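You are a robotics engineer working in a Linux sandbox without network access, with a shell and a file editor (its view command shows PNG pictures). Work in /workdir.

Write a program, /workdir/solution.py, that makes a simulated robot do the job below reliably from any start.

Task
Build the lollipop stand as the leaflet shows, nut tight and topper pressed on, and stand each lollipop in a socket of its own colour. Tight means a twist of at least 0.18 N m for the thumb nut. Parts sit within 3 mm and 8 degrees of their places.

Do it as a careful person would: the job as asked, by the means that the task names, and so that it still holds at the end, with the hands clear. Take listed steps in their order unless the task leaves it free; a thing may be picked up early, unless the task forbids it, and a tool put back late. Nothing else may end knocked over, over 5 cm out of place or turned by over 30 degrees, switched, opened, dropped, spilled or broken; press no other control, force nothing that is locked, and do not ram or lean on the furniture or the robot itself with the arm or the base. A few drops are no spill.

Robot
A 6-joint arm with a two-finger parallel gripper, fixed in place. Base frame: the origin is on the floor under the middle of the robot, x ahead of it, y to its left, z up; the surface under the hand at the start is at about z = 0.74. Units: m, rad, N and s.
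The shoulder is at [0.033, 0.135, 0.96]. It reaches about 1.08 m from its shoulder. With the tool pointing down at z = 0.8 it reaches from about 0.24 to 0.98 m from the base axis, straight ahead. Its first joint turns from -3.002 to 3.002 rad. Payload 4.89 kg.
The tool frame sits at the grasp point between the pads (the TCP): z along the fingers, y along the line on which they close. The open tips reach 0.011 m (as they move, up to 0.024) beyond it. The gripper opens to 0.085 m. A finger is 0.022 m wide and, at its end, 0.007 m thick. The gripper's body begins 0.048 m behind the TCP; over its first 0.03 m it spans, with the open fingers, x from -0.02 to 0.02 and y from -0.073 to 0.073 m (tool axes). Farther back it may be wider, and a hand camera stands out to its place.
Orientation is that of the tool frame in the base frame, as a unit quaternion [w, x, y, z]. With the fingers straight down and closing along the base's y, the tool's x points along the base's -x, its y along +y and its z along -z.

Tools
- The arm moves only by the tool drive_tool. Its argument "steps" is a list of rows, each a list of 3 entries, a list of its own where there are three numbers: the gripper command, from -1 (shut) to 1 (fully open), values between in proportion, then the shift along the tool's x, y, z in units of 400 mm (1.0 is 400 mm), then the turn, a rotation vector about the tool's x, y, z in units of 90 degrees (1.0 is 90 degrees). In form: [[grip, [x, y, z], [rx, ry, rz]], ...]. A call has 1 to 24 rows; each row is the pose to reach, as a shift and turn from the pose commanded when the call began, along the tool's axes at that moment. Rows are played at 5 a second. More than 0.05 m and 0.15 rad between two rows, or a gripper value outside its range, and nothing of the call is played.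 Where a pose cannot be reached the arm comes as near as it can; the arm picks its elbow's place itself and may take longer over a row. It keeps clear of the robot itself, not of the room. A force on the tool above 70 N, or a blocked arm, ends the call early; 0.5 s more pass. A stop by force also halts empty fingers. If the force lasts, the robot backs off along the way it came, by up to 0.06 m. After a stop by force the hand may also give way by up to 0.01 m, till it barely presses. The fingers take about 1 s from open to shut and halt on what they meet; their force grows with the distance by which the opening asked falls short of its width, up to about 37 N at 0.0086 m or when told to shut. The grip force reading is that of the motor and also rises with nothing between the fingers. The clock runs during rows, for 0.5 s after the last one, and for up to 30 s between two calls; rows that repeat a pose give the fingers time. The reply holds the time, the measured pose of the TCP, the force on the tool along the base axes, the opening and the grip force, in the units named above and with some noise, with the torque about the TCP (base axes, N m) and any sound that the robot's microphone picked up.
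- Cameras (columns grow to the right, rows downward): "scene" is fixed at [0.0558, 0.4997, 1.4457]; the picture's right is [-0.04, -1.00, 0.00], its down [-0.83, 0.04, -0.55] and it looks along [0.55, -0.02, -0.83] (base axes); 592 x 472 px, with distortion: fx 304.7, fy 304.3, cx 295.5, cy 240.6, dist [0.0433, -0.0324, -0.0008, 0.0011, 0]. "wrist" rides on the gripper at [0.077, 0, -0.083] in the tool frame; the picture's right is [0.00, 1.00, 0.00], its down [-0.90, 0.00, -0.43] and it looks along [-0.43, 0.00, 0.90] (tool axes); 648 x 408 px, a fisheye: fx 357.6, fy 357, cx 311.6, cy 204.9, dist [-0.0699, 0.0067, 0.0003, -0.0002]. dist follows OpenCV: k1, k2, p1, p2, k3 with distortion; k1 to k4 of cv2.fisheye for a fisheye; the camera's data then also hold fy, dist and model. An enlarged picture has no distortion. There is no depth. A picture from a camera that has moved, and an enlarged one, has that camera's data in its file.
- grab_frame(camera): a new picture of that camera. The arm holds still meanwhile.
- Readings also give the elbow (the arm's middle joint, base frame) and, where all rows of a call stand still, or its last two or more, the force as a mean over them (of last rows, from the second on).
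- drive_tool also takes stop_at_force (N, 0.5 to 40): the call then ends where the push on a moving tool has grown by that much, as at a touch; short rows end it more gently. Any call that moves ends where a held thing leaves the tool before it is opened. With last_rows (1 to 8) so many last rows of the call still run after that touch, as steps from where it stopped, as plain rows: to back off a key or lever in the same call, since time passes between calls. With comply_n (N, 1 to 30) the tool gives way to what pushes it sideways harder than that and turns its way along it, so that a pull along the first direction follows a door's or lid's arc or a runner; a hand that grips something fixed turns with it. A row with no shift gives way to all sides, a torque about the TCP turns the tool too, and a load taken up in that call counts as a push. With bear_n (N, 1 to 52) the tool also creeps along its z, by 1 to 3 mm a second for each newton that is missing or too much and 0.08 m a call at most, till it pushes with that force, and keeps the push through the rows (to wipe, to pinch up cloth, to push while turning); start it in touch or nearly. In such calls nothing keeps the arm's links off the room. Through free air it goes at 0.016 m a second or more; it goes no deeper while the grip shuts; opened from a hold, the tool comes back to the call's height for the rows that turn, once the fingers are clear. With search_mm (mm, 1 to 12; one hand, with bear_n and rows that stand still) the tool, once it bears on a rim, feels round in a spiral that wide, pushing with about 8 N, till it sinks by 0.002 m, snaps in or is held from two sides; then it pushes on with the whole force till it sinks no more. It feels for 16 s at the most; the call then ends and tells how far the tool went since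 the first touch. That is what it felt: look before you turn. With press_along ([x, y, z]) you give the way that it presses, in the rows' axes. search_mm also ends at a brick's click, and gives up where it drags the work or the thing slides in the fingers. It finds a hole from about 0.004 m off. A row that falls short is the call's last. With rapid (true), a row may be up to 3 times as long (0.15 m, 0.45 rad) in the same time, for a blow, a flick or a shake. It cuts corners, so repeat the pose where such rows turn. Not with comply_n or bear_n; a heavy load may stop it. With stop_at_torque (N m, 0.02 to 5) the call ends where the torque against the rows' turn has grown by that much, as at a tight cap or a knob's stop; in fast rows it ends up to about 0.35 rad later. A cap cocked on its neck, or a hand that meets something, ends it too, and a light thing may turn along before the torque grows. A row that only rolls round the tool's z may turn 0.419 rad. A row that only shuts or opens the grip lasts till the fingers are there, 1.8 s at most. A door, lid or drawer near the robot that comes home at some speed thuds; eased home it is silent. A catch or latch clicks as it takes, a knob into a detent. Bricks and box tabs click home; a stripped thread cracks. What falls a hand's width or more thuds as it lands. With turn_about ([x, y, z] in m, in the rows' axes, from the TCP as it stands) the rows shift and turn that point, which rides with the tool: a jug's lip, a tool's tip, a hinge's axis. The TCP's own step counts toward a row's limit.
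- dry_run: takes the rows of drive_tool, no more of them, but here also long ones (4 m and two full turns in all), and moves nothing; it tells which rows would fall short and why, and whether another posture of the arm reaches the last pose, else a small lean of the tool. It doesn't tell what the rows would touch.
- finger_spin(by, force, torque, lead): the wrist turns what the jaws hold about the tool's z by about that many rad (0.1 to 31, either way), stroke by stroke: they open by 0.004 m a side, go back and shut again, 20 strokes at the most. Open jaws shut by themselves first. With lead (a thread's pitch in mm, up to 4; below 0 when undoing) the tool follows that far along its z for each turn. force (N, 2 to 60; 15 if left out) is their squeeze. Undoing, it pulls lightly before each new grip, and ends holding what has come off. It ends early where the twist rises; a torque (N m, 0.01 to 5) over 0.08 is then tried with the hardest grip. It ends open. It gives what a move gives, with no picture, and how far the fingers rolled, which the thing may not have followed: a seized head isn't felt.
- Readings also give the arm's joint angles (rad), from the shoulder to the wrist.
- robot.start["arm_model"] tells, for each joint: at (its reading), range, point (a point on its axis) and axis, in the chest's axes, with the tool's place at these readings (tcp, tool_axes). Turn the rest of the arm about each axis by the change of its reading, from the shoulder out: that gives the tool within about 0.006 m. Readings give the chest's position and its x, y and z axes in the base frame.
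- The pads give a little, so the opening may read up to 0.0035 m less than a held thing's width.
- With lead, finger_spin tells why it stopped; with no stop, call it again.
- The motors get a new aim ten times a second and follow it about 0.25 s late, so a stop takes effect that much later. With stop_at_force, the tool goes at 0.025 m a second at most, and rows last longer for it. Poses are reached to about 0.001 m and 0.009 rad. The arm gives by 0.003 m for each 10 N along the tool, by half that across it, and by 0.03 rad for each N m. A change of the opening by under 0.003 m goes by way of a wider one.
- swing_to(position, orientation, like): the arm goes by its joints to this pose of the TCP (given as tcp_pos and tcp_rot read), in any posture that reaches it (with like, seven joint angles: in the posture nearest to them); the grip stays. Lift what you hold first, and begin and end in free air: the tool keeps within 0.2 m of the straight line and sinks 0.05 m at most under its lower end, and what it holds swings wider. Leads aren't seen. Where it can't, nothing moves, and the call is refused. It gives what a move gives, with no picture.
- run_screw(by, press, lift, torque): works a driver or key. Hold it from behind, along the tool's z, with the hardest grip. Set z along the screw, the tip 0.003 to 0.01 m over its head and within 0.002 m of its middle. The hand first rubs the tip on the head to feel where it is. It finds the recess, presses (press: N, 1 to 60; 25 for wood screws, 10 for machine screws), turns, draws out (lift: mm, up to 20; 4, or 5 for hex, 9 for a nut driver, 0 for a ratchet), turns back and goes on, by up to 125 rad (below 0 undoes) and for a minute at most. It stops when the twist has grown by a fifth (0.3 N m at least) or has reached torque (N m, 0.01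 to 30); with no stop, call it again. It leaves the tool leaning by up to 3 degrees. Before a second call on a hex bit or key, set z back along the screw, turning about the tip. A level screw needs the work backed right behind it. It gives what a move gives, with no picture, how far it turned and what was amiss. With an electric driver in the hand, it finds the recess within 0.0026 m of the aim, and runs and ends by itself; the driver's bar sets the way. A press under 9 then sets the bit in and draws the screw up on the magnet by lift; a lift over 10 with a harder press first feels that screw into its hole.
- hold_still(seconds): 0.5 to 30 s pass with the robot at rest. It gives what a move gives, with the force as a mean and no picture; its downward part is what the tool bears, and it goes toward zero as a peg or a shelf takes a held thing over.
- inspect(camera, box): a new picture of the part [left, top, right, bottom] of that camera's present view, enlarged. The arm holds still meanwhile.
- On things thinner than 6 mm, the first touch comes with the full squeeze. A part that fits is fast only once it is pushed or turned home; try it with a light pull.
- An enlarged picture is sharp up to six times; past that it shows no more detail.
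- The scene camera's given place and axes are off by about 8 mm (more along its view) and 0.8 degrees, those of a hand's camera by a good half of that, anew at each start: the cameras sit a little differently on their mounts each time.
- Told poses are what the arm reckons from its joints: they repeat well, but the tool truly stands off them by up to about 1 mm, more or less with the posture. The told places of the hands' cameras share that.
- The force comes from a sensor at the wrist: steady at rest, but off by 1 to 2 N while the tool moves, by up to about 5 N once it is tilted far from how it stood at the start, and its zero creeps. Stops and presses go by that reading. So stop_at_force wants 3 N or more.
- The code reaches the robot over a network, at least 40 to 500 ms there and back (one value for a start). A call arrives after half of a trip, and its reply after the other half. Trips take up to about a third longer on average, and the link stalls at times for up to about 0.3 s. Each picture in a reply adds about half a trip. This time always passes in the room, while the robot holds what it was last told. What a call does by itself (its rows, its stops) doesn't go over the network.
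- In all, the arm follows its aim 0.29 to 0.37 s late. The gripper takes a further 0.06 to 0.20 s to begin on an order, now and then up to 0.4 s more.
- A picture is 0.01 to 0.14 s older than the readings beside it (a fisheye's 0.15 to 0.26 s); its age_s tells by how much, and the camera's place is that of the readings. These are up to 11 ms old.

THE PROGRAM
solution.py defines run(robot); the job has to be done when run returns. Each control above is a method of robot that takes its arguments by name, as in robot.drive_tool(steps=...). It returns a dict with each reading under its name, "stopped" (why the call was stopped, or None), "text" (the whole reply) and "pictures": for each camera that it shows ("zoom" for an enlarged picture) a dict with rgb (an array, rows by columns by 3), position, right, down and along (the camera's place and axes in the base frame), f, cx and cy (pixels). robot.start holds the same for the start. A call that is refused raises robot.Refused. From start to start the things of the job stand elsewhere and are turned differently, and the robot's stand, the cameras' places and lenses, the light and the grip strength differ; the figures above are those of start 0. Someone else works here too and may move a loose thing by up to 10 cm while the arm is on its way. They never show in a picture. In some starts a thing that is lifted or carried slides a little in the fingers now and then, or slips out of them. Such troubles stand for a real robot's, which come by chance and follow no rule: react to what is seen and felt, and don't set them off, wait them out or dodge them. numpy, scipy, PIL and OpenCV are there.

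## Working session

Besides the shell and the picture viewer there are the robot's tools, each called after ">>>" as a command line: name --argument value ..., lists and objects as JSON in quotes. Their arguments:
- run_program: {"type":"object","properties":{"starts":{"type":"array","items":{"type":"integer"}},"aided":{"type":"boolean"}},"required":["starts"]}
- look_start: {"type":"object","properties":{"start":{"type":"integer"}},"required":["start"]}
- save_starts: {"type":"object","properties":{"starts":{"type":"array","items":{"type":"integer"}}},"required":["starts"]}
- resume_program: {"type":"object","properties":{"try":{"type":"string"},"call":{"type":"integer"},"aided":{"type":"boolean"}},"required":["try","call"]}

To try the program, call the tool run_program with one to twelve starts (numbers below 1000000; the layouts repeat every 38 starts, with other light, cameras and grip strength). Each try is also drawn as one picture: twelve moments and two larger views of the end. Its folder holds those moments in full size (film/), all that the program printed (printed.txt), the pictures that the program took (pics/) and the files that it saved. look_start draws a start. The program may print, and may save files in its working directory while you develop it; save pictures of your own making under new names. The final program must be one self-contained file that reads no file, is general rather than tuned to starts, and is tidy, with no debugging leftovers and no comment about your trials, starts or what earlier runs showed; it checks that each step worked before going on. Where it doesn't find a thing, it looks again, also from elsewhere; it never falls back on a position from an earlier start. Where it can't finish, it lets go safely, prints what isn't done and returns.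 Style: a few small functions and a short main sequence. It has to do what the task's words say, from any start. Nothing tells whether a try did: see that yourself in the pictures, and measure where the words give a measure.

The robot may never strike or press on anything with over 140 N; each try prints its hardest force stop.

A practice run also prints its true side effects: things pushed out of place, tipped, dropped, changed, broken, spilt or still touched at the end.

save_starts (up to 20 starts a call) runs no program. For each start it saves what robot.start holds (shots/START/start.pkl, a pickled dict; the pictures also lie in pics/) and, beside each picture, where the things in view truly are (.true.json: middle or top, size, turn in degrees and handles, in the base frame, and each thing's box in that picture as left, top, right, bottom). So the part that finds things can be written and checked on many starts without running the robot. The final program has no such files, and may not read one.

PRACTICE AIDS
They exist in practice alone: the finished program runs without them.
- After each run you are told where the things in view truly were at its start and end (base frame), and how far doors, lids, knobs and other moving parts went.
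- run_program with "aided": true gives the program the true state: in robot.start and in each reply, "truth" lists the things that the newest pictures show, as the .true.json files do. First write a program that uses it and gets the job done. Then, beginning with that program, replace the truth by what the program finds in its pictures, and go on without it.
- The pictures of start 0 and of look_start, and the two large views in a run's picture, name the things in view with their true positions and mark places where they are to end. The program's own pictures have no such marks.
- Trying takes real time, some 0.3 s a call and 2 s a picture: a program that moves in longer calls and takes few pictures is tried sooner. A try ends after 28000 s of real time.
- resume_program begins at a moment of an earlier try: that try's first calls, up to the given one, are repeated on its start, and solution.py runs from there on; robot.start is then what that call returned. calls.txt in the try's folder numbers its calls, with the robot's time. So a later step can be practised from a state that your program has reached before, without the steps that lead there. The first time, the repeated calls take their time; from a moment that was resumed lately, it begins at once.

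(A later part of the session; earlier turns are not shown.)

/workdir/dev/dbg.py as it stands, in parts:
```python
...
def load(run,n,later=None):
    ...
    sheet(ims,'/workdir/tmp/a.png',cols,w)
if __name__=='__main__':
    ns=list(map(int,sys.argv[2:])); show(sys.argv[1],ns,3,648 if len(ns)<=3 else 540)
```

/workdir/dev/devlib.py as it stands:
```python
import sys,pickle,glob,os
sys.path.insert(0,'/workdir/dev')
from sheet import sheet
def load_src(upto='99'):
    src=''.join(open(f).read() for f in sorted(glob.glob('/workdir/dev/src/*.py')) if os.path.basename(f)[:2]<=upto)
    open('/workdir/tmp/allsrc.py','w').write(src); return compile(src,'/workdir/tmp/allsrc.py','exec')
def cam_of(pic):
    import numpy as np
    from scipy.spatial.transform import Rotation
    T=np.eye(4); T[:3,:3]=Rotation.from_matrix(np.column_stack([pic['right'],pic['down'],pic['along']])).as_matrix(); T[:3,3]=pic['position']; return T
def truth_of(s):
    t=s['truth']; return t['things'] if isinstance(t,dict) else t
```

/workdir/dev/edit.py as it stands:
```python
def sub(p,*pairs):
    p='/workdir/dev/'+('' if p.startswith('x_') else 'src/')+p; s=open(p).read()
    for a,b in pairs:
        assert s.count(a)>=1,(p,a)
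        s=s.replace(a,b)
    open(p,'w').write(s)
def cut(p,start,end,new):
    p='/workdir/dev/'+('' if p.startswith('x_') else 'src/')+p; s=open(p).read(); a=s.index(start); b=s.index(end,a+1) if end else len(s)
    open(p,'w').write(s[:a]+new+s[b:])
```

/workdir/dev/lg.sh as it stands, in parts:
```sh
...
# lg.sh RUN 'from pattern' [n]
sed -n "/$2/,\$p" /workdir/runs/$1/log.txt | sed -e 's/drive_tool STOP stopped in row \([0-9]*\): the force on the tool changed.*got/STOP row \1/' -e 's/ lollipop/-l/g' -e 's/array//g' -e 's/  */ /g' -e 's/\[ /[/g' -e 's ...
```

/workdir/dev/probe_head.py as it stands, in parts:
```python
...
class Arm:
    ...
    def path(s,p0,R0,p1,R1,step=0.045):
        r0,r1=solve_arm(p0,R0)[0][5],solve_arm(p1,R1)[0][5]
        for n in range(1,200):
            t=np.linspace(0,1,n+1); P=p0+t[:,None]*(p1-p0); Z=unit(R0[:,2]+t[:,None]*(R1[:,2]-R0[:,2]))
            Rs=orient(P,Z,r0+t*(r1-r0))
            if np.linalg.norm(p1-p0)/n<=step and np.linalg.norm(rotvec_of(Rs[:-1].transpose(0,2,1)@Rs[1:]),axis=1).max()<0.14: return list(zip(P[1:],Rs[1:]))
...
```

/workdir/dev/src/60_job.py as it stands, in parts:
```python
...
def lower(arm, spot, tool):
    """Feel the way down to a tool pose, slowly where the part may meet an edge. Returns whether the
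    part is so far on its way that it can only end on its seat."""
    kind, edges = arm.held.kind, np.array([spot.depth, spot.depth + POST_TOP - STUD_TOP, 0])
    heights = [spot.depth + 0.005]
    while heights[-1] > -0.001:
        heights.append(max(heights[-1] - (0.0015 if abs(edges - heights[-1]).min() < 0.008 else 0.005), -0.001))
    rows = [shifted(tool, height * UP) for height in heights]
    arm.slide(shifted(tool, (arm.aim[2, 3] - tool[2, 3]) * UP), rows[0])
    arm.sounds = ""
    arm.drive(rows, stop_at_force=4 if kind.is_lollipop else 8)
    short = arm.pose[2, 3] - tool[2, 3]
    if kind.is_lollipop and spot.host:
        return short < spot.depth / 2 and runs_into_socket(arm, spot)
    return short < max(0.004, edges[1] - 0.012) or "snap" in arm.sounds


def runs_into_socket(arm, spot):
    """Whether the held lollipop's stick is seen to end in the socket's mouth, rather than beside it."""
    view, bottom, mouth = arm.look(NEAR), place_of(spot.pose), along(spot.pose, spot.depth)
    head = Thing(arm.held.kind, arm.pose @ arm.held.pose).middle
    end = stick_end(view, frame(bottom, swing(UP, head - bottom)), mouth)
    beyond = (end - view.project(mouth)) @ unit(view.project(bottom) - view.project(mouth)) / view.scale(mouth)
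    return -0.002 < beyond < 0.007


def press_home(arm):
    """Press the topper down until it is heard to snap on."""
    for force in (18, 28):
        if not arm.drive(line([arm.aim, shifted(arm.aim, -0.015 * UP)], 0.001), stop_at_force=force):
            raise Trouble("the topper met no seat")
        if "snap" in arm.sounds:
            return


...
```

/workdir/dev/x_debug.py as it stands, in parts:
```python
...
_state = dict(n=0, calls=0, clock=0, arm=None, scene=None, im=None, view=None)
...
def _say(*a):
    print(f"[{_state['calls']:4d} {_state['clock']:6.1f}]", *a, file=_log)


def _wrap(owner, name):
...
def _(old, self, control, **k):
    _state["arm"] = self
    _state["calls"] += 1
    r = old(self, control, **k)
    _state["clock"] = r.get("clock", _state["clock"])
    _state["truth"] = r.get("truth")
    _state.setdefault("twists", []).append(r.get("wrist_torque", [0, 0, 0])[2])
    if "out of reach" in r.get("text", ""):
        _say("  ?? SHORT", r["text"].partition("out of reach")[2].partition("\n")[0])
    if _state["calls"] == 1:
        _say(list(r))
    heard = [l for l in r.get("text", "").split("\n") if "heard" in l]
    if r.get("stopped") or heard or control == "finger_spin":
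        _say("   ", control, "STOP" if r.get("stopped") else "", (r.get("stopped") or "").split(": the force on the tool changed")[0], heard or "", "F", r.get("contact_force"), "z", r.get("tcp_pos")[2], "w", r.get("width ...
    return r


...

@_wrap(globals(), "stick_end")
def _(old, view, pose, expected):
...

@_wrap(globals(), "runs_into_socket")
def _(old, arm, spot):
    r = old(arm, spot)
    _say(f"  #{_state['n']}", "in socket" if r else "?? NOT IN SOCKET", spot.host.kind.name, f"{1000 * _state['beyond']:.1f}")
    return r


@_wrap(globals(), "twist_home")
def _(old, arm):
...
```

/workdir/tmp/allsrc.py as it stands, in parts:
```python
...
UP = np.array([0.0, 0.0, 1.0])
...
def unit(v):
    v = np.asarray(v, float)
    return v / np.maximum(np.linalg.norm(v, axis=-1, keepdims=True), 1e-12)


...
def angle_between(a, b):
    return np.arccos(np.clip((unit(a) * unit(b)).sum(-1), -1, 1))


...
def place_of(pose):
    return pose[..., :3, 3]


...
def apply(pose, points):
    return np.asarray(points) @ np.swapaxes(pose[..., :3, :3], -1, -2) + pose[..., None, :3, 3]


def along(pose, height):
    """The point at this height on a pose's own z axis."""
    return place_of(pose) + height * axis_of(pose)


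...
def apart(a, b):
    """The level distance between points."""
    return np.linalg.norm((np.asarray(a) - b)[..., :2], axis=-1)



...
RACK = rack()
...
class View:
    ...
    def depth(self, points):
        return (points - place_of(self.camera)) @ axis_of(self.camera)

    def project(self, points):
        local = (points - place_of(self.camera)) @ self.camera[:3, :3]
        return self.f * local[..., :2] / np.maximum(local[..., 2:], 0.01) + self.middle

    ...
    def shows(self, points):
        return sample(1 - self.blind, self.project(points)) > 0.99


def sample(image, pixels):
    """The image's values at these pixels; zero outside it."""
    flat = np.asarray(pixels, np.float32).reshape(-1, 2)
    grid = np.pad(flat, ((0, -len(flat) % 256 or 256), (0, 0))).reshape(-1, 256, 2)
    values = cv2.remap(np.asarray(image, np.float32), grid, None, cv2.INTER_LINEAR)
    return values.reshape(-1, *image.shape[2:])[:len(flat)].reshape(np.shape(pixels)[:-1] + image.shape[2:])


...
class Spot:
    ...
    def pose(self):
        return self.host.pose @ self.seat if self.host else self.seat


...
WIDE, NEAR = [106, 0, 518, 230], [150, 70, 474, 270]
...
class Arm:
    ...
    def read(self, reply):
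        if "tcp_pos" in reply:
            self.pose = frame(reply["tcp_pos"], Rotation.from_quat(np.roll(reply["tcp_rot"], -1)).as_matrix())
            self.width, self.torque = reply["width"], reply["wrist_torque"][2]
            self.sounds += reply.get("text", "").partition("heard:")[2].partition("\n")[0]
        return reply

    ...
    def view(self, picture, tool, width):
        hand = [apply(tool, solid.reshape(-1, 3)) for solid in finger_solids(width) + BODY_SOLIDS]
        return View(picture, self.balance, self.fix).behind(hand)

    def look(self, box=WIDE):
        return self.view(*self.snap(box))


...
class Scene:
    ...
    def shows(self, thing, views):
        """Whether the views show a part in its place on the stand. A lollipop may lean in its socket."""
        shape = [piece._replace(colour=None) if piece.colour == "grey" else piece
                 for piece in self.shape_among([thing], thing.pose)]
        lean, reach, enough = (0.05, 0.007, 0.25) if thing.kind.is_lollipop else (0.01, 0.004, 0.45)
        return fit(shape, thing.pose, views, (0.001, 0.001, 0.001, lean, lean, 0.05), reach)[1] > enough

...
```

```bash
cd /workdir/runs; for s in 1 2 35 29 6; do echo == $s; grep -E 'in socket|NOT IN' 023_start$s/log.txt | awk '{printf "%s:%s%s ", ($3 ~ /#/ ? $3 : $4), substr($(NF-2),1,1) substr($(NF-1),1,1), $NF}' | cut -c1-700; echo; grep -E 'twist (True|False)' 023_start$s/log.txt | sed -e 's/0\.//g' -e 's/,//g' | cut -c15-260; grep -E 'find_stand' 023_start$s/log.txt | head -4 | cut -c1-200; done
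```

```text
== 1
#67:lt1.4 #72:lt-1.9 #77:lt1.6 #82:lt-1.4 #97:lt-1.9 #106:lt-1.9 #111:st-2.5 #113:st-2.6 #115:st-2.1 #117:st-2.7 #119:st-2.9 #121:st-15.0 #123:st-2.0 #132:st0.0 #141:st-1.8 #150:st1.1 

 twist False [0 03 03 08 07 07 08 05 07 06 08 08 09 09 1 11 1 1 08 12 14 12 12 13 15 14 12 14 13 16 13 14 15 16 16 15 16 16 16 17 17 17 18 01 0]
 twist True [01 0 02 14 15 18 17 17 19 2 19 2 18 2 23 22 24 24 21 18 19 17 17 13 14 22 21 2 23 25 23 38 02 0]
[ 123  312.4]   #38 find_stand [0.84, 0.93, 0.84] [(array([-1. ,  0.2, -0.1]), 0.2), (array([-1.1,  0.2, -0.1]), 0.3), (array([-0.5,  0. , -0. ]), -0.3)]
[ 218  655.6]   #54 find_stand [0.55, 0.94, 0.8] [(array([-0.6,  0. , -0.2]), -3.7), (array([-0.6, -0. , -0.1]), -5.1), (array([-0.7,  0. , -0.3]), -7.1)]
[ 267  756.4]   #59 find_stand [0.89, 0.94, 0.82] [(array([ 0.1, -0.1,  0.1]), -0.3), (array([ 0.1, -0.1,  0.1]), -0.3), (array([ 0., -0., -0.]), -0.4)]
[ 590 1475.2]   #156 find_stand [0.7, 0.86, 0.69] [(array([0.4, 0.6, 0.2]), 0.0), (array([ 0.6,  0.3, -0.3]), 0.2), (array([-0.8,  0.8, -0.3]), -0.2)]
== 2
#69:lt1.5 #75:lt0.7 #80:lt-1.4 #89:lt-5.6 #91:lt-6.4 #93:lt-5.2 #95:lt-6.1 #98:lt-5.3 #100:lt-6.9 #102:lt-8.9 #112:lt-10.1 #114:lt-9.8 #116:lt-12.6 #118:lt-5.9 #120:lt-5.0 #122:lt-3.4 #125:lt-5.6 #135:lt-4.1 #137:lt-4.7 #139:lt-25.7 #141:lt-4.9 #143:lt-7.9 #145:lt-4.1 #147:lt-4.8 #149:lt-6.6 #159:lt-4.1 #161:lt-5.8 #163:lt-15.3 #165:lt-8.2 #167:lt-5.4 #169:lt-3.7 #171:lt-3.0 #173:lt-5.0 #183:lt-6.4 #185:lt-6.0 #187:lt-12.4 #189:lt-5.4 #191:lt-4.4 #193:lt-4.0 #195:lt-3.4 #197:lt-25.8 #207:lt-5.1 #209:lt-5.4 #211:lt-10.9 #213:lt-11.2 #215:lt-6.1 #217:lt-4.4 #220:lt-8.4 #231:lt-6.0 #233:lt-5.6 #235:lt-6.6 #237:lt-6.1 #239:lt-6.7 #241:lt-3.7 #244:lt-5.8 #254:lt-6.8 #256:lt-8.3 #258:lt-6.6 #260:l

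 twist False [-01 -01 -01 05 1 08 11 09 09 09 11 11 09 11 1 07 1 08 09 11 12 12 12 14 12 11 1 12 14 13 13 16 13 12 15 15 15 15 14 16 16 15 15 0 -01]
   twist True [01 04 05 12 17 17 19 17 19 18 2 2 21 2 21 26 23 19 22 22 24 2 19 18 19 19 16 14 09 08 07 12 18 2 2 24 24 25 24 33 01 0]
[ 196  510.5]   #45 find_stand [0.77, 0.92, 0.73] [(array([-0.2, -0.3, -0.2]), -0.8), (array([-0.3, -0.3, -0.1]), -0.6), (array([-0.3, -0.4, -0.3]), -1.2)]
[ 253  600.4]   #50 find_stand [0.88, 0.93, 0.79] [(array([-0. , -0.8, -0.2]), -1.3), (array([-0. , -0.8, -0. ]), -1.2), (array([-0.1, -0.9, -0.2]), -1.7)]
[ 284  669.8]   #58 find_stand [0.87, 0.93, 0.79] [(array([-0.5, -0.3, -0.1]), 0.8), (array([-0.5, -0.3, -0.2]), 0.6), (array([-0.5, -0.3, -0.1]), 1.0)]
[ 459  975.9]   #108 find_stand [0.79, 0.9, 0.78] [(array([-0.3,  0.1,  0.1]), 0.1), (array([-1. , -0.2,  0.2]), -0.0), (array([-0.1,  0.3, -0. ]), 0.2)]
== 35
#63:lt-4.3 #65:lt-4.7 #67:lt-3.5 #70:lt-3.7 #72:lt-5.0 #74:lt-3.0 #85:lt-1.9 #90:lt1.2 #95:lt-1.1 #105:lt2.3 #114:lt-8.4 #116:lt-8.1 #118:lt-6.1 #122:lt-6.5 #124:lt-8.1 #135:lt-7.0 #137:lt-7.4 #139:lt-7.7 #142:lt-6.6 #144:lt-6.2 #156:lt-7.3 #158:lt-6.5 #160:lt-6.2 #162:lt-7.5 #164:lt-6.2 #166:lt-6.2 #178:lt-7.4 #180:lt-5.2 #183:lt-6.3 #185:lt-5.2 #187:lt-6.3 #200:lt-5.4 #202:lt-5.0 #204:lt-4.5 #206:lt-5.2 #208:lt-4.0 #210:lt-5.4 #222:lt-6.7 #224:lt-5.4 #226:lt-5.7 #228:lt-7.1 #230:lt-6.5 #232:lt-5.1 #234:lt-5.3 #245:lt-7.4 #247:lt-7.3 #249:lt-6.5 #252:lt-7.7 #254:lt-8.4 #266:lt-7.7 #272:lt-6.6 #274:lt-7.3 #286:lt-7.7 #288:lt-7.4 #290:lt-6.4 #292:lt-8.1 #294:lt-7.4 #296:lt-6.6 #298:lt-5.3 #30

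   twist False [-04 -04 -05 03 04 02 03 03 04 05 06 04 04 07 07 06 08 09 04 07 08 08 09 08 08 08 05 1 1 12 09 11 13 11 12 11 15 11 09 17 0 13 14 -04 -05]
   twist True [-03 -06 -03 07 12 13 12 13 12 17 15 15 13 15 16 12 19 18 19 17 21 2 2 2 21 21 2 21 25 -03 -04]
[  77  183.9]   #26 find_stand [0.91, 0.94] [(array([1. , 0.5, 0.6]), -0.2), (array([1. , 0.5, 0.8]), -0.2)]
[ 209  591.0]   #50 find_stand [0.68, 0.94, 0.81] [(array([-0. , -0.2, -0.4]), -4.6), (array([-0.1, -0.3, -0.5]), -4.5), (array([-0.1, -0.4, -0.2]), -6.1)]
[ 255  681.9]   #55 find_stand [0.87, 0.95, 0.8] [(array([ 0.1, -0. , -0.1]), -0.4), (array([ 0.1, -0. ,  0.1]), -0.4), (array([ 0.1,  0. , -0.2]), -0.5)]
[ 346  863.4]   #81 find_stand [0.81, 0.94, 0.8] [(array([ 0.9,  0.1, -0.3]), 0.1), (array([1.1, 0.1, 0.2]), -0.0), (array([ 0.3, -0.7,  0. ]), 0.9)]
== 29
#88:lt-0.9 #93:lt-0.4 #98:lt-1.9 #107:lt1.4 #116:lt-3.1 #118:lt-3.4 #120:lt-2.8 #122:lt-2.5 #124:lt-2.1 #126:lt-3.7 #128:lt-2.0 #137:sr0.4 #143:lt2.8 #150:st-2.4 #152:st-2.4 #154:st-2.5 #156:st-3.2 #158:st-2.9 #160:st-3.0 #162:st-2.6 #164:st-4.2 #174:st-1.4 #183:st-0.4 #188:sr1.1 #193:st-0.5 

   twist False [0 03 -01 08 06 06 07 06 06 06 02 06 07 07 06 07 08 12 12 12 14 14 12 1 17 14 12 12 05 14 12 13 14 13 13 14 15 14 14 12 16 16 15 -01 0]
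   twist True [0 -01 -05 08 11 14 15 15 14 15 15 19 15 17 17 19 16 19 18 18 18 18 2 19 19 22 25 19 24 21 24 24 25 23 22 32 01 -01]
[ 120  304.0]   #38 find_stand [0.88, 0.94, 0.81] [(array([-0.3,  0. , -0.3]), 0.1), (array([-0.4,  0.1, -0.2]), 0.2), (array([-0.3,  0.2, -0.2]), -0.3)]
[ 136  341.6]   #45 find_stand [0.89, 0.95, 0.79] [(array([-0.1, -0. ,  0. ]), -0.0), (array([-0., -0.,  0.]), -0.0), (array([-0., -0.,  0.]), -0.1)]
[ 152  379.6]   #52 find_stand [0.9, 0.95, 0.81] [(array([-0.1,  0.1, -0.1]), 0.0), (array([-0.1,  0.1,  0. ]), 0.0), (array([-0.1,  0.1, -0.1]), 0.1)]
[ 233  692.1]   #64 find_stand [0.55, 0.94, 0.79] [(array([-0.5, -0. , -0.5]), -3.5), (array([-0.5, -0. , -0.4]), -5.6), (array([-0.4,  0.1, -0.6]), -8.1)]
== 6
#65:lt-1.8 #70:lt0.8 #79:lt1.0 #88:lt-2.2 #90:lt-2.2 #92:lt-2.5 #94:lt-2.7 #96:lt-1.8 #105:lt1.5 #114:lt0.0 #119:st-3.0 #121:st-2.6 #123:st-2.5 #125:st-3.4 #127:st-15.1 #129:st-3.3 #131:st-2.7 #133:st-16.0 #143:st-8.2 #145:st-2.9 #147:st-2.5 #149:st-3.4 #151:st-10.1 #153:st-15.0 #155:st-3.4 #157:st-15.5 #167:st-3.0 #169:st-3.0 #171:st-2.5 #173:st-8.3 #175:st-3.7 #177:st-3.3 #179:st-14.3 #181:st-4.9 #191:st-2.6 #193:st-3.0 #195:st-2.2 #197:st-2.7 #199:st-2.6 #201:st-14.5 #204:st-3.5 #214:st-2.6 #216:st-2.6 #218:st-2.1 #220:st-3.0 #222:st-2.9 #224:st-2.9 #226:st-2.7 #228:st-3.1 #238:st-3.4 #240:st-2.6 #242:st-2.5 #244:st-3.4 #246:st-2.6 #248:st-2.6 #250:st-2.7 #252:st-2.8 #262:st-14.0 #264:st-

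   twist False [-01 0 0 08 08 08 1 1 1 1 09 12 12 11 11 1 13 11 12 13 12 13 11 14 14 13 13 14 12 15 13 15 14 14 17 15 13 13 17 15 16 17 17 01 01]
   twist True [-02 -02 -01 12 15 16 18 19 17 17 19 19 18 23 18 2 2 22 23 21 23 19 2 19 17 1 16 24 01 -01]
[ 138  281.8]   #43 find_stand [0.87, 0.95, 0.82] [(array([ 0.6, -0.2,  0.2]), -0.1), (array([ 0.5, -0.3,  0.2]), -0.1), (array([ 0.9, -0.2, -0. ]), -0.1)]
[ 214  555.1]   #52 find_stand [0.78, 0.94, 0.81] [(array([-0.3, -0.4, -0.2]), -1.3), (array([-0.4, -0.4, -0.3]), -1.1), (array([-0.3, -0.5, -0.4]), -1.9)]
[ 259  634.7]   #57 find_stand [0.87, 0.94, 0.82] [(array([ 0.2, -0.1, -0.1]), -0.2), (array([ 0.2, -0.1, -0.1]), -0.1), (array([ 0.2, -0. , -0.1]), -0.4)]
[ 538 1138.2]   #139 find_stand [0.72, 0.87, 0.81] [(array([ 0.2,  0. , -0. ]), 0.1), (array([-0.4,  0.3,  0.9]), 0.1), (array([ 0.4, -1. ,  0.6]), -0.2)]
```

```bash
cd /workdir/dev; cat t_raw.py t_tip2.py
```

```text
from dbg import *
ims=[]
for a in sys.argv[1:]:
    run,n=a.split(':'); arm,sc,v=load(run,int(n))
    im=np.clip(v.rgb*(110/v.level),0,255).astype('u1')[:,:,::-1].copy()
    if arm.held:
        p=arm.pose@arm.held.pose
        for h in (0,0.058,0.081): 
            q=v.project(along(p,h)); cv2.line(im,(int(q[0])+22,int(q[1])),(int(q[0])+40,int(q[1])),(0,0,255),1)
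        print(a,arm.held.kind.name,'lean',np.degrees(np.arctan2(-arm.held.pose[0,2],-arm.held.pose[2,2])).round())
    im=im[:,124:524].copy(); cv2.putText(im,a[4:],(5,25),0,.7,(0,0,255),2); ims.append(im)
sheet(ims,'/workdir/tmp/a.png',5,400)
from dbg import *
ims=[]
for a in sys.argv[1:]:
    run,n=a.split(':'); arm,sc,view=load(run,int(n)); pose=arm.pose@arm.held.pose
    spine = along(pose, np.arange(0.05, -0.035, -0.0004)[:, None])
    pixels, scale = view.project(spine), view.f / view.depth(spine)
    across = unit(pixels[-1] - pixels[0])[::-1] * [1, -1] * scale[:, None]
    strip=sample(view.rgb, pixels + np.multiply.outer(np.arange(-0.008,0.008,0.0004), across))
    im=np.full((200,len(spine)*3,3),255,'u1'); im[:120]=cv2.resize(np.clip(strip*140/view.level,0,255).astype('u1')[:,:,::-1],(len(spine)*3,120))
    rgb = cv2.blur(sample(view.rgb, pixels + np.multiply.outer([-0.0027, -0.0013, 0, 0.0013, 0.0027], across)), (3, 1))
    c=lambda a,b: np.minimum(np.linalg.norm(a - b, axis=1) / (0.12 * view.level), 1)
    for y,col in ((c(rgb[0],rgb[1]),(0,0,255)),(c(rgb[3],rgb[4]),(255,0,0))):
        cv2.polylines(im,[np.int32(np.c_[np.arange(len(y))*3,195-70*y])],False,col,1)
    cv2.line(im,(375,0),(375,20),(0,0,255),2); cv2.putText(im,a,(5,15),0,.5,(0,0,255),1); ims.append(im)
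W=3; ims+=[ims[0]*0]*(-len(ims)%W)
cv2.imwrite('/workdir/tmp/a.png',np.vstack([np.hstack(ims[i:i+W]) for i in range(0,len(ims),W)]))
```

```bash
cd /workdir/dev; python3 t_raw.py 023_start1:67 023_start1:111 023_start1:121 023_start2:89 023_start2:139 023_start35:63 023_start35:114 023_start35:135 023_start6:119 023_start29:150
```

```text
023_start1:67 green lollipop lean 31.0
023_start1:111 orange lollipop lean 50.0
023_start1:121 orange lollipop lean 49.0
023_start2:89 yellow lollipop lean 52.0
023_start2:139 yellow lollipop lean 30.0
023_start35:63 yellow lollipop lean 40.0
023_start35:114 red lollipop lean 49.0
023_start35:135 red lollipop lean 50.0
023_start6:119 orange lollipop lean 51.0
023_start29:150 orange lollipop lean 39.0
```

View /workdir/tmp/a.png

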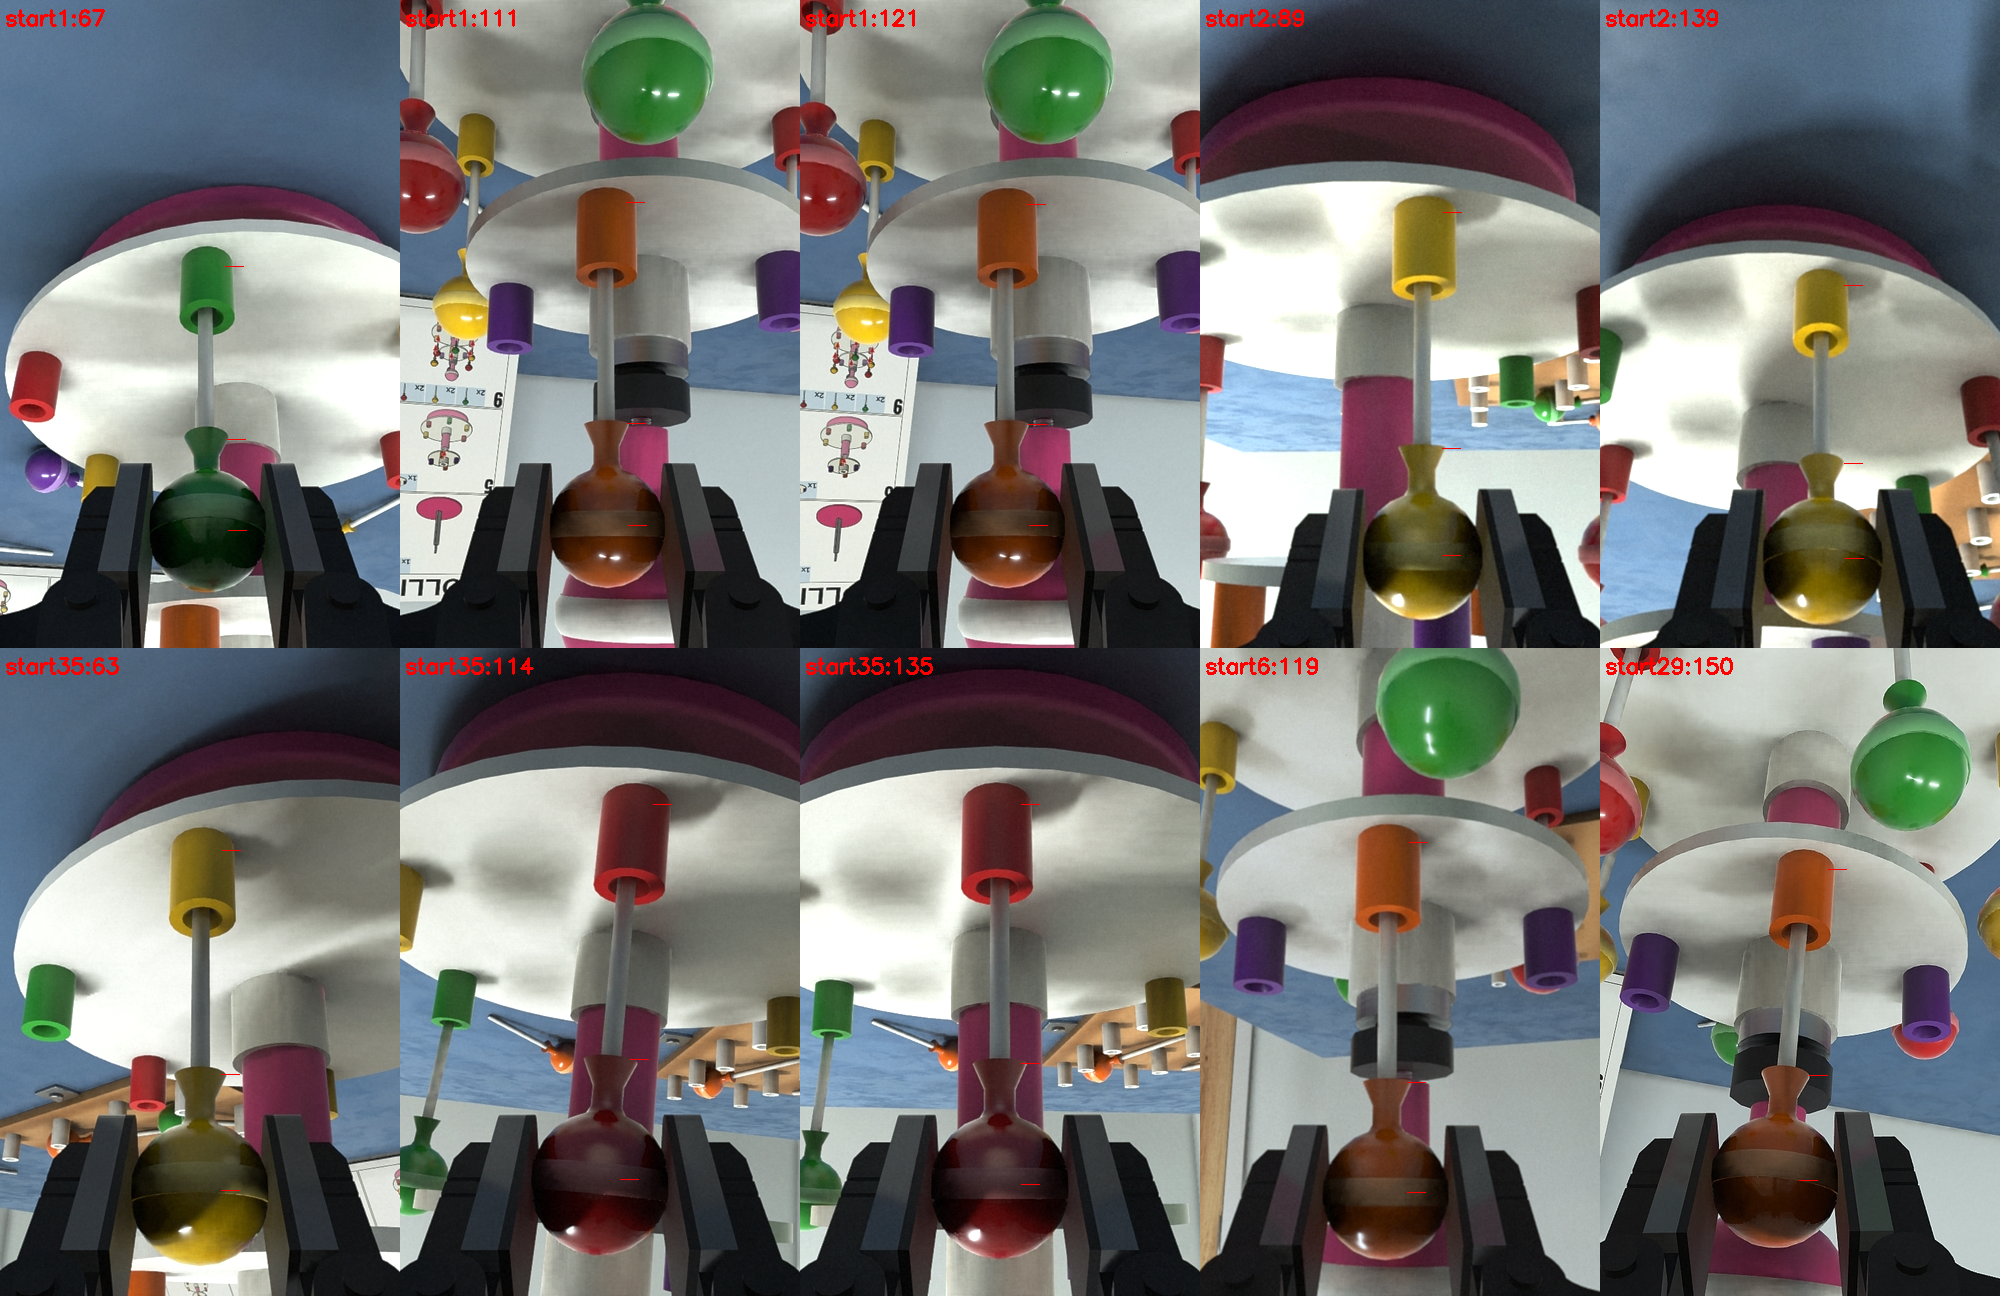

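```bash
cd /workdir/dev
cat > t_sock.py <<'EOF'
from dbg import *
import re,os
def cases(prefix):
    out=[]
    for d in sorted(glob.glob(f'/workdir/runs/{prefix}*')):
        run=os.path.basename(d)
        for n,host in re.findall(r'#(\d+) (?:in socket|\?\? NOT IN SOCKET) (rack|small tier|large tier)',open(d+'/log.txt').read()):
            out.append((run,int(n),host))
    return out
def crop(run,n,host):
    arm,sc,v=load(run,n); h=sc.rack if host=='rack' else [t for t in sc.stand if t.kind.name==host][0]
    tip=place_of(arm.pose@arm.held.pose)
    ms=[apply(h.pose,m)[0] for c,m in h.kind.sockets]; i=np.argmin([apart(m,tip) for m in ms])
    return arm,sc,v,ms[i],h.kind.sockets[i][0],[(m,c) for m,(c,_) in zip(ms,h.kind.sockets) if m is not ms[i]]
def strip(v,mouth):
    across=unit(np.cross(UP,mouth-place_of(v.camera)))
    g=mouth+np.multiply.outer(np.arange(-0.012,0.0121,0.00025),across)+np.arange(0.015,-0.0251,-0.00025)[:,None,None]*UP
    return sample(v.rgb,v.project(g))/v.level
if __name__=='__main__':
    cs=cases('023'); data=[]
    for run,n,host in cs:
        arm,sc,v,m,c,others=crop(run,n,host)
        data.append(dict(run=run,n=n,host=host,colour=c,strip=strip(v,m),kind='in',elev=np.degrees(angle_between(place_of(v.camera)-m,UP))))
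        for m2,c2 in others:
            if v.shows(m2) and v.shows(m2-0.02*UP) and all(apart(m2,t.middle)>0.02 for t in sc.stand+sc.loose) and v.depth(m2)<v.depth(m)+0.05 and n%7==0:
                data.append(dict(run=run,n=n,host=host,colour=c2,strip=strip(v,m2),kind='empty',elev=0))
        if n%3==0 or host=='rack':
            arm,sc,v,m,c,others=crop(run,n-1,host)
            data.append(dict(run=run,n=n-1,host=host,colour=c,strip=strip(v,m),kind='before',elev=0))
    pickle.dump(data,open('/workdir/tmp/sock.pkl','wb')); print(len(data), [(k,sum(d['kind']==k for d in data),sum(d['kind']==k and d['host']=='rack' for d in data)) for k in ('in','empty','before')])
EOF
time python3 t_sock.py
cat > t_sock2.py <<'EOF'
from dbg import *
data=pickle.load(open('/workdir/tmp/sock.pkl','rb'))
def pic(ds,out='/workdir/tmp/a.png',W=16,lab=lambda d:''):
    ims=[]
    for d in ds:
        im=np.clip(d['strip']*110,0,255).astype('u1')[:,:,::-1].copy(); im[60,:6]=(0,0,255); cv2.putText(im,f"{d['run'][9:]}:{d['n']}",(2,12),0,.4,(0,0,255),1); cv2.putText(im,lab(d),(2,155),0,.4,(255,0,0),1); ims.append(im)
    ims+=[ims[0]*0]*(-len(ims)%W)
    cv2.imwrite(out,np.vstack([np.hstack(ims[i:i+W]) for i in range(0,len(ims),W)]))
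if __name__=='__main__':
    seen=set(); ds=[]
    for d in data:
        k=(d['run'],d['colour'],d['kind'],d['n']//(1 if d['host']=='rack' else 150))
        if k not in seen: seen.add(k); ds.append(d)
    ds.sort(key=lambda d:(d['kind'],d['host']=='rack'))
    ds=[d for d in ds if d['kind']=='in']+[d for d in ds if d['kind']=='before'][::3]+[d for d in ds if d['kind']=='empty'][::3]
    print(len(ds)); pic(ds[:112],lab=lambda d:f"{d['elev']:.0f}")
EOF
python3 t_sock2.py
```

```text
760 [('in', 533, 2), ('empty', 50, 0), ('before', 177, 2)]
59
real	0m38.452s
user	0m37.188s
sys	0m0.:00s
```

View /workdir/tmp/a.png

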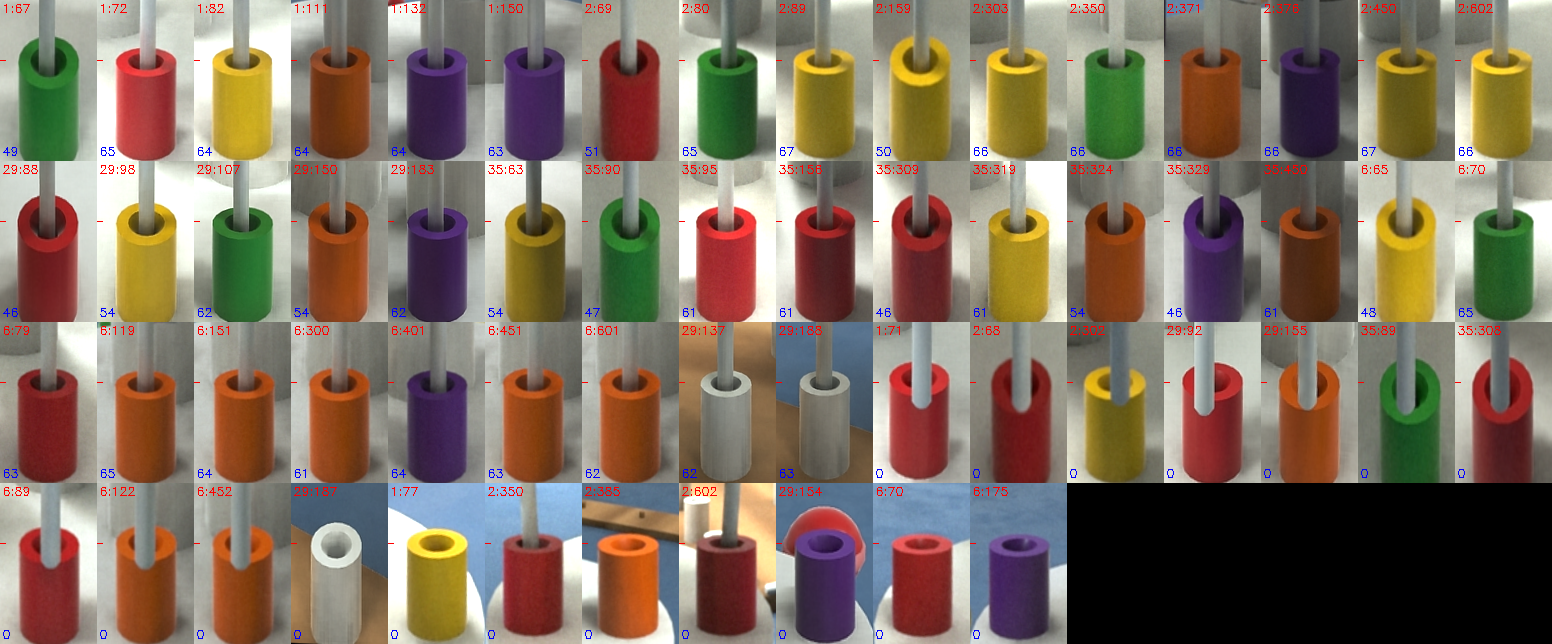

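```bash
cd /workdir/dev; cat > t_sock3.py <<'EOF'
from t_sock2 import *
def stripe(s,rows):
    # rows in mm above mouth
    r=np.mean([s[int(round((15-h)*4))] for h in rows],0)[::2]   # 0.5 mm steps, -12..12
    r=r[24-12:24+13]  # -6..6
    step=np.linalg.norm(r[3:]-r[:-3],axis=1)/ (np.linalg.norm(r[3:]+r[:-3],axis=1)/2)
    return np.minimum(step[8:],step[:-8]).max()
for d in data:
    d['m']=stripe(d['strip'],[0,0.5,1,1.5]); d['w']=stripe(d['strip'],[-8,-9,-10,-11]); d['f']=stripe(d['strip'],[-4.5,-5])
for k in ('in','empty','before'):
    for rack in (0,1):
        ds=[d for d in data if d['kind']==k and (d['host']=='rack')==rack]
        if ds: print(k,rack,len(ds),*[(q,np.percentile([d[q] for d in ds],[0,2,10,50,90,98,100]).round(2).tolist()) for q in 'mwf'],sep='\n   ')
ins=sorted([d for d in data if d['kind']=='in'],key=lambda d:d['m'])[:16]+sorted([d for d in data if d['kind']=='in'],key=lambda d:-d['w'])[:16]+sorted([d for d in data if d['kind']=='empty'],key=lambda d:-d['m'])[:32]
pic(ins,lab=lambda d:f"{d['m']:.2f} {d['w']:.2f}")
EOF
python3 t_sock3.py
```

```text
in
   0
   531
   ('m', [0.21, 0.24, 0.28, 0.5, 0.64, 0.86, 1.17])
   ('w', [0.02, 0.03, 0.03, 0.06, 0.09, 0.12, 0.2])
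   ('f', [0.01, 0.02, 0.04, 0.07, 0.11, 0.16, 1.17])
in
   1
   2
   ('m', [0.15, 0.15, 0.15, 0.17, 0.19, 0.19, 0.19])
   ('w', [0.05, 0.05, 0.05, 0.05, 0.06, 0.06, 0.06])
   ('f', [0.05, 0.05, 0.05, 0.06, 0.06, 0.06, 0.06])
empty
   0
   50
   ('m', [nan, nan, nan, nan, nan, nan, nan])
   ('w', [0.02, 0.02, 0.03, 0.06, 0.08, 0.09, 0.1])
   ('f', [0.04, 0.04, 0.05, 0.06, 0.1, 0.12, 0.15])
before
   0
   175
   ('m', [0.11, 0.28, 0.32, 0.43, 0.6, 0.79, 0.97])
   ('w', [0.02, 0.02, 0.03, 0.08, 0.22, 0.28, 0.36])
   ('f', [0.04, 0.07, 0.26, 0.45, 0.59, 0.72, 0.83])
before
   1
   2
   ('m', [0.11, 0.12, 0.12, 0.14, 0.16, 0.16, 0.16])
   ('w', [0.03, 0.04, 0.04, 0.04, 0.05, 0.05, 0.05])
   ('f', [0.02, 0.03, 0.06, 0.22, 0.38, 0.41, 0.42])/workdir/dev/t_sock3.py:6: RuntimeWarning: invalid value encountered in divide
  step=np.linalg.norm(r[3:]-r[:-3],axis=1)/ (np.linalg.norm(r[3:]+r[:-3],axis=1)/2)
```

View /workdir/tmp/a.png

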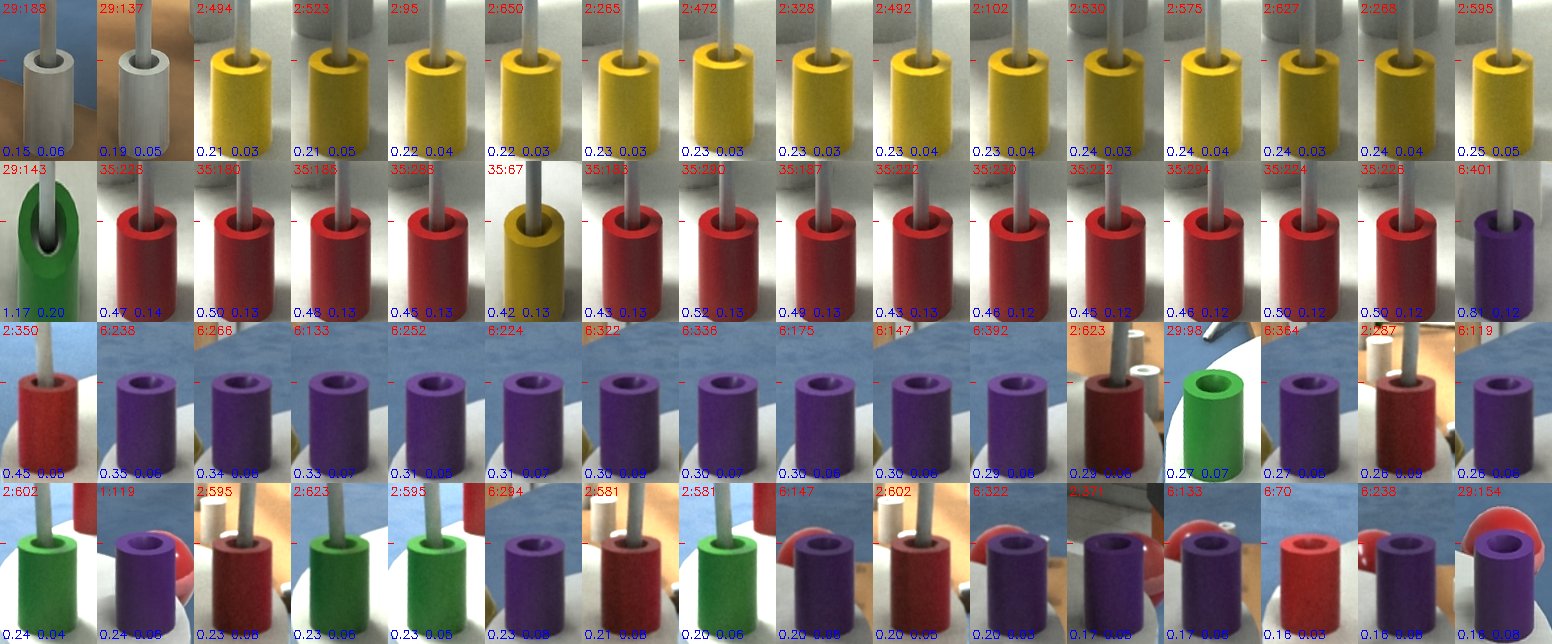

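```bash
cd /workdir/dev; cat > t_sock4.py <<'EOF'
from t_sock import *
def meas(view,mouth):
    away = unit((mouth - place_of(view.camera)) * [1, 1, 0])
    middles = mouth + [0.003 * away, -0.0072 * away - 0.002 * UP]
    rgb = sample(view.rgb, view.project(middles + np.linspace(-0.004, 0.004, 17)[:, None, None] * np.cross(UP, away)))
    strength = cv2.blur(1 - rgb.min(-1) / (rgb.max(-1) + 1), (1, 3))
    return strength.min(0) / strength[:, 1].max()
R={'in':[],'empty':[],'before':[]}
for run,n,host in cases('023'):
    if host=='rack': continue
    arm,sc,v,m,c,others=crop(run,n,host)
    R['in'].append((*meas(v,m),run,n,c))
    for m2,c2 in others:
        if v.shows(m2) and v.shows(m2-0.02*UP) and all(apart(m2,t.middle)>0.02 for t in sc.stand+sc.loose) and v.depth(m2)<v.depth(m)+0.05 and 'start2' not in run[:10]:
            R['empty'].append((*meas(v,m2),run,n,c2))
    if n%3==0:
        arm,sc,v,m,c,others=crop(run,n-1,host); R['before'].append((*meas(v,m),run,n-1,c))
for k,r in R.items():
    a=np.array([x[:2] for x in r]); print(k,len(a),*[np.percentile(a[:,i],[0,1,5,50,95,99,100]).round(2).tolist() for i in (0,1)])
f=lambda r:[(round(float(x[0]),2),round(float(x[1]),2),x[2][9:],x[3],x[4]) for x in r]
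print(f(sorted(R['in'],key=lambda x:-x[0])[:5]));print(f(sorted(R['in'],key=lambda x:x[1])[:5]));print(f(sorted(R['empty'],key=lambda x:x[0])[:8]));print(f(sorted(R['before'],key=lambda x:-x[1])[:5]))
EOF
python3 t_sock4.py
```

```text
in 531 [0.03, 0.06, 0.18, 0.26, 0.45, 0.49, 0.59] [0.76, 0.77, 0.79, 0.91, 0.95, 0.96, 0.97]
empty 234 [0.53, 0.57, 0.58, 0.72, 0.91, 0.94, 0.98] [0.63, 0.64, 0.66, 0.81, 0.91, 0.96, 0.97]
before 175 [0.05, 0.05, 0.06, 0.08, 0.14, 0.35, 0.95] [0.03, 0.05, 0.07, 0.66, 0.92, 0.94, 0.94]
[(0.59, 0.93, '2', 472, 'yellow'), (0.5, 0.87, '2', 309, 'yellow'), (0.5, 0.86, '2', 474, 'yellow'), (0.5, 0.92, '2', 285, 'yellow'), (0.5, 0.9, '2', 312, 'yellow')]
[(0.39, 0.76, '35', 158, 'red'), (0.33, 0.76, '35', 224, 'red'), (0.35, 0.76, '35', 228, 'red'), (0.35, 0.77, '35', 226, 'red'), (0.35, 0.77, '35', 160, 'red')]
[(0.53, 0.81, '1', 72, 'green'), (0.56, 0.64, '6', 179, 'purple'), (0.57, 0.67, '6', 314, 'purple'), (0.57, 0.68, '6', 121, 'purple'), (0.57, 0.71, '6', 394, 'purple'), (0.57, 0.7, '6', 390, 'purple'), (0.57, 0.71, '6', 143, 'purple'), (0.58, 0.63, '6', 320, 'purple')]
[(0.12, 0.94, '2', 539, 'yellow'), (0.14, 0.94, '2', 308, 'yellow'), (0.11, 0.94, '2', 236, 'yellow'), (0.08, 0.93, '6', 572, 'orange'), (0.06, 0.93, '6', 395, 'orange')]
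```

```bash
cd /workdir/dev; python3 - <<'EOF'
from edit import *
cut('60_job.py','def runs_into_socket','def press_home','''def runs_into_socket(arm, spot):
    """Whether the held lollipop's pale stick is seen to cover a coloured socket's mouth, but not its wall."""
    view, mouth = arm.look(NEAR), along(spot.pose, spot.depth)
    away = unit((mouth - place_of(view.camera)) * [1, 1, 0])
    middles = mouth + [0.003 * away, -0.0072 * away - 0.002 * UP]
    rgb = sample(view.rgb, view.project(middles + np.linspace(-0.004, 0.004, 17)[:, None, None] * np.cross(UP, away)))
    saturation = cv2.blur(1 - rgb.min(-1) / (rgb.max(-1) + 1), (1, 3))
    at_mouth, at_wall = saturation.min(0) / saturation[:, 1].max()
    return at_mouth < 0.6 and at_wall > 0.5


''')
sub('60_job.py',("return short < spot.depth / 2 and runs_into_socket(arm, spot)","return short < spot.depth / 2 and (spot.host.kind is RACK or runs_into_socket(arm, spot))"))
cut('x_debug.py','@_wrap(globals(), "stick_end")','@_wrap(globals(), "twist_home")','''@_wrap(globals(), "runs_into_socket")
def _(old, arm, spot):
    r = old(arm, spot)
    _say(f"  #{_state['n']}", "in socket" if r else "?? NOT IN SOCKET", spot.host.kind.name)
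    return r


''')
sub('x_debug.py',("""    _state["calls"] += 1
""","""    _state["calls"] += 1
    if _state["clock"] > 2300:
        raise SystemError("out of time")
"""),('''"z", r.get("tcp_pos")[2], "w", r.get("width"))''','''"z", r.get("tcp_pos")[2], "w", r.get("width"), r["text"].split("\\n")[0][:150] if control == "finger_spin" else "")'''))
EOF
cd ../runs; ls 023_start6; for s in 1 29 6 35 2; do echo == $s; grep -E 'finger_spin|left thumb|thumb nut$' 023_start$s/log.txt | cut -c1-170; done; grep -n finger_spin 023_start6/calls.txt | cut -c1-300
```

```text
calls.txt
film
film.png
log.txt
pics
printed.txt
shots
solution.py
== 1
[ 154  390.5]    lower on foot short 0.1 raised 0.0 side [0.2 0.2] thumb nut
[ 157  394.5]   #49 left thumb nut at goal
[ 160  466.4]     finger_spin    F [0.3, 0.1, 0.6] z 0.9346 w 0.0444
[ 161  528.7]     finger_spin    F [-0.4, 0.0, -0.4] z 0.9317 w 0.0444
[ 162  564.6]     finger_spin STOP the twist at the wrist rose to the torque asked for  F [-0.2, 0.1, 0.3] z 0.9318 w 0.044
[ 222  680.8]     finger_spin STOP the twist at the wrist rose to the torque asked for  F [0.1, 0.2, -0.5] z 0.9307 w 0.0444
== 29
[ 109  280.6] !! TROUBLE the fingers did not close on the thumb nut
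[ 169  423.8]    lower on foot short -0.1 raised 0.0 side [-0.4  0.3] thumb nut
[ 172  427.8]   #59 left thumb nut at goal
[ 175  500.0]     finger_spin    F [0.3, -0.3, -0.6] z 0.9357 w 0.0444
[ 176  563.1]     finger_spin    F [-0.4, 0.5, 0.1] z 0.9353 w 0.0444
[ 177  599.3]     finger_spin STOP the twist at the wrist rose to the torque asked for  F [-0.2, 0.1, -0.4] z 0.9354 w 0.0444
[ 237  718.0]     finger_spin STOP the twist at the wrist rose to the torque asked for  F [0.4, 0.6, 0.3] z 0.9315 w 0.0444
== 6
[ 126  259.3] !! TROUBLE the fingers did not close on the thumb nut
[ 149  306.6]    lower on foot short -1.3 raised 0.0 side [ 0.6 -0.7] thumb nut
[ 152  309.6]   #47 left thumb nut at goal
[ 156  384.2]     finger_spin    F [0.2, 0.3, -0.4] z 0.938 w 0.0444
[ 157  447.6]     finger_spin    F [0.3, -0.3, -0.4] z 0.9365 w 0.0444
[ 158  483.6]     finger_spin STOP the twist at the wrist rose to the torque asked for  F [0.2, -0.1, -0.1] z 0.9367 w 0.0444
[ 218  579.8]     finger_spin STOP the twist at the wrist rose to the torque asked for  F [0.4, -0.3, -0.1] z 0.9337 w 0.0448
== 35
[ 135  312.4]   ?? MISSED foot short 20.3 raised 0.0 side [0.8 0.2] thumb nut
[ 140  319.7]   ?? MISSED foot short 19.3 raised -0.0 side [-0.1 -0.1] thumb nut
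[ 145  328.9]    lower on foot short 0.5 raised 0.0 side [-0.1 -0.1] thumb nut
[ 148  332.4]   #45 left thumb nut at goal
[ 151  406.0]     finger_spin    F [-0.3, 0.1, 0.0] z 0.9373 w 0.0444
[ 152  470.5]     finger_spin    F [0.1, 0.0, -0.3] z 0.9366 w 0.0444
[ 153  507.7]     finger_spin STOP the twist at the wrist rose to the torque asked for  F [-0.1, 0.0, -0.2] z 0.9365 w 0.0444
[ 213  616.6]     finger_spin STOP the twist at the wrist rose to the torque asked for  F [0.2, 0.1, -0.1] z 0.9325 w 0.0444
== 2
[ 132  270.1]    lower on foot short -0.4 raised 0.0 side [0.  0.1] thumb nut
[ 135  272.9]   #40 left thumb nut at goal
[ 138  343.1]     finger_spin    F [0.2, -0.3, -1.0] z 0.9357 w 0.0449
[ 139  406.3]     finger_spin    F [-0.5, 0.0, -0.4] z 0.9353 w 0.0449
[ 140  442.6]     finger_spin STOP the twist at the wrist rose to the torque asked for  F [0.4, -0.4, -0.7] z 0.9351 w 0.0452
[ 200  534.5]     finger_spin STOP the twist at the wrist rose to the torque asked for  F [0.0, -0.2, -0.3] z 0.9309 w 0.0439
156:156 384.2 s finger_spin
157:157 447.6 s finger_spin
158:158 483.6 s finger_spin
218:218 579.8 s finger_spin
```

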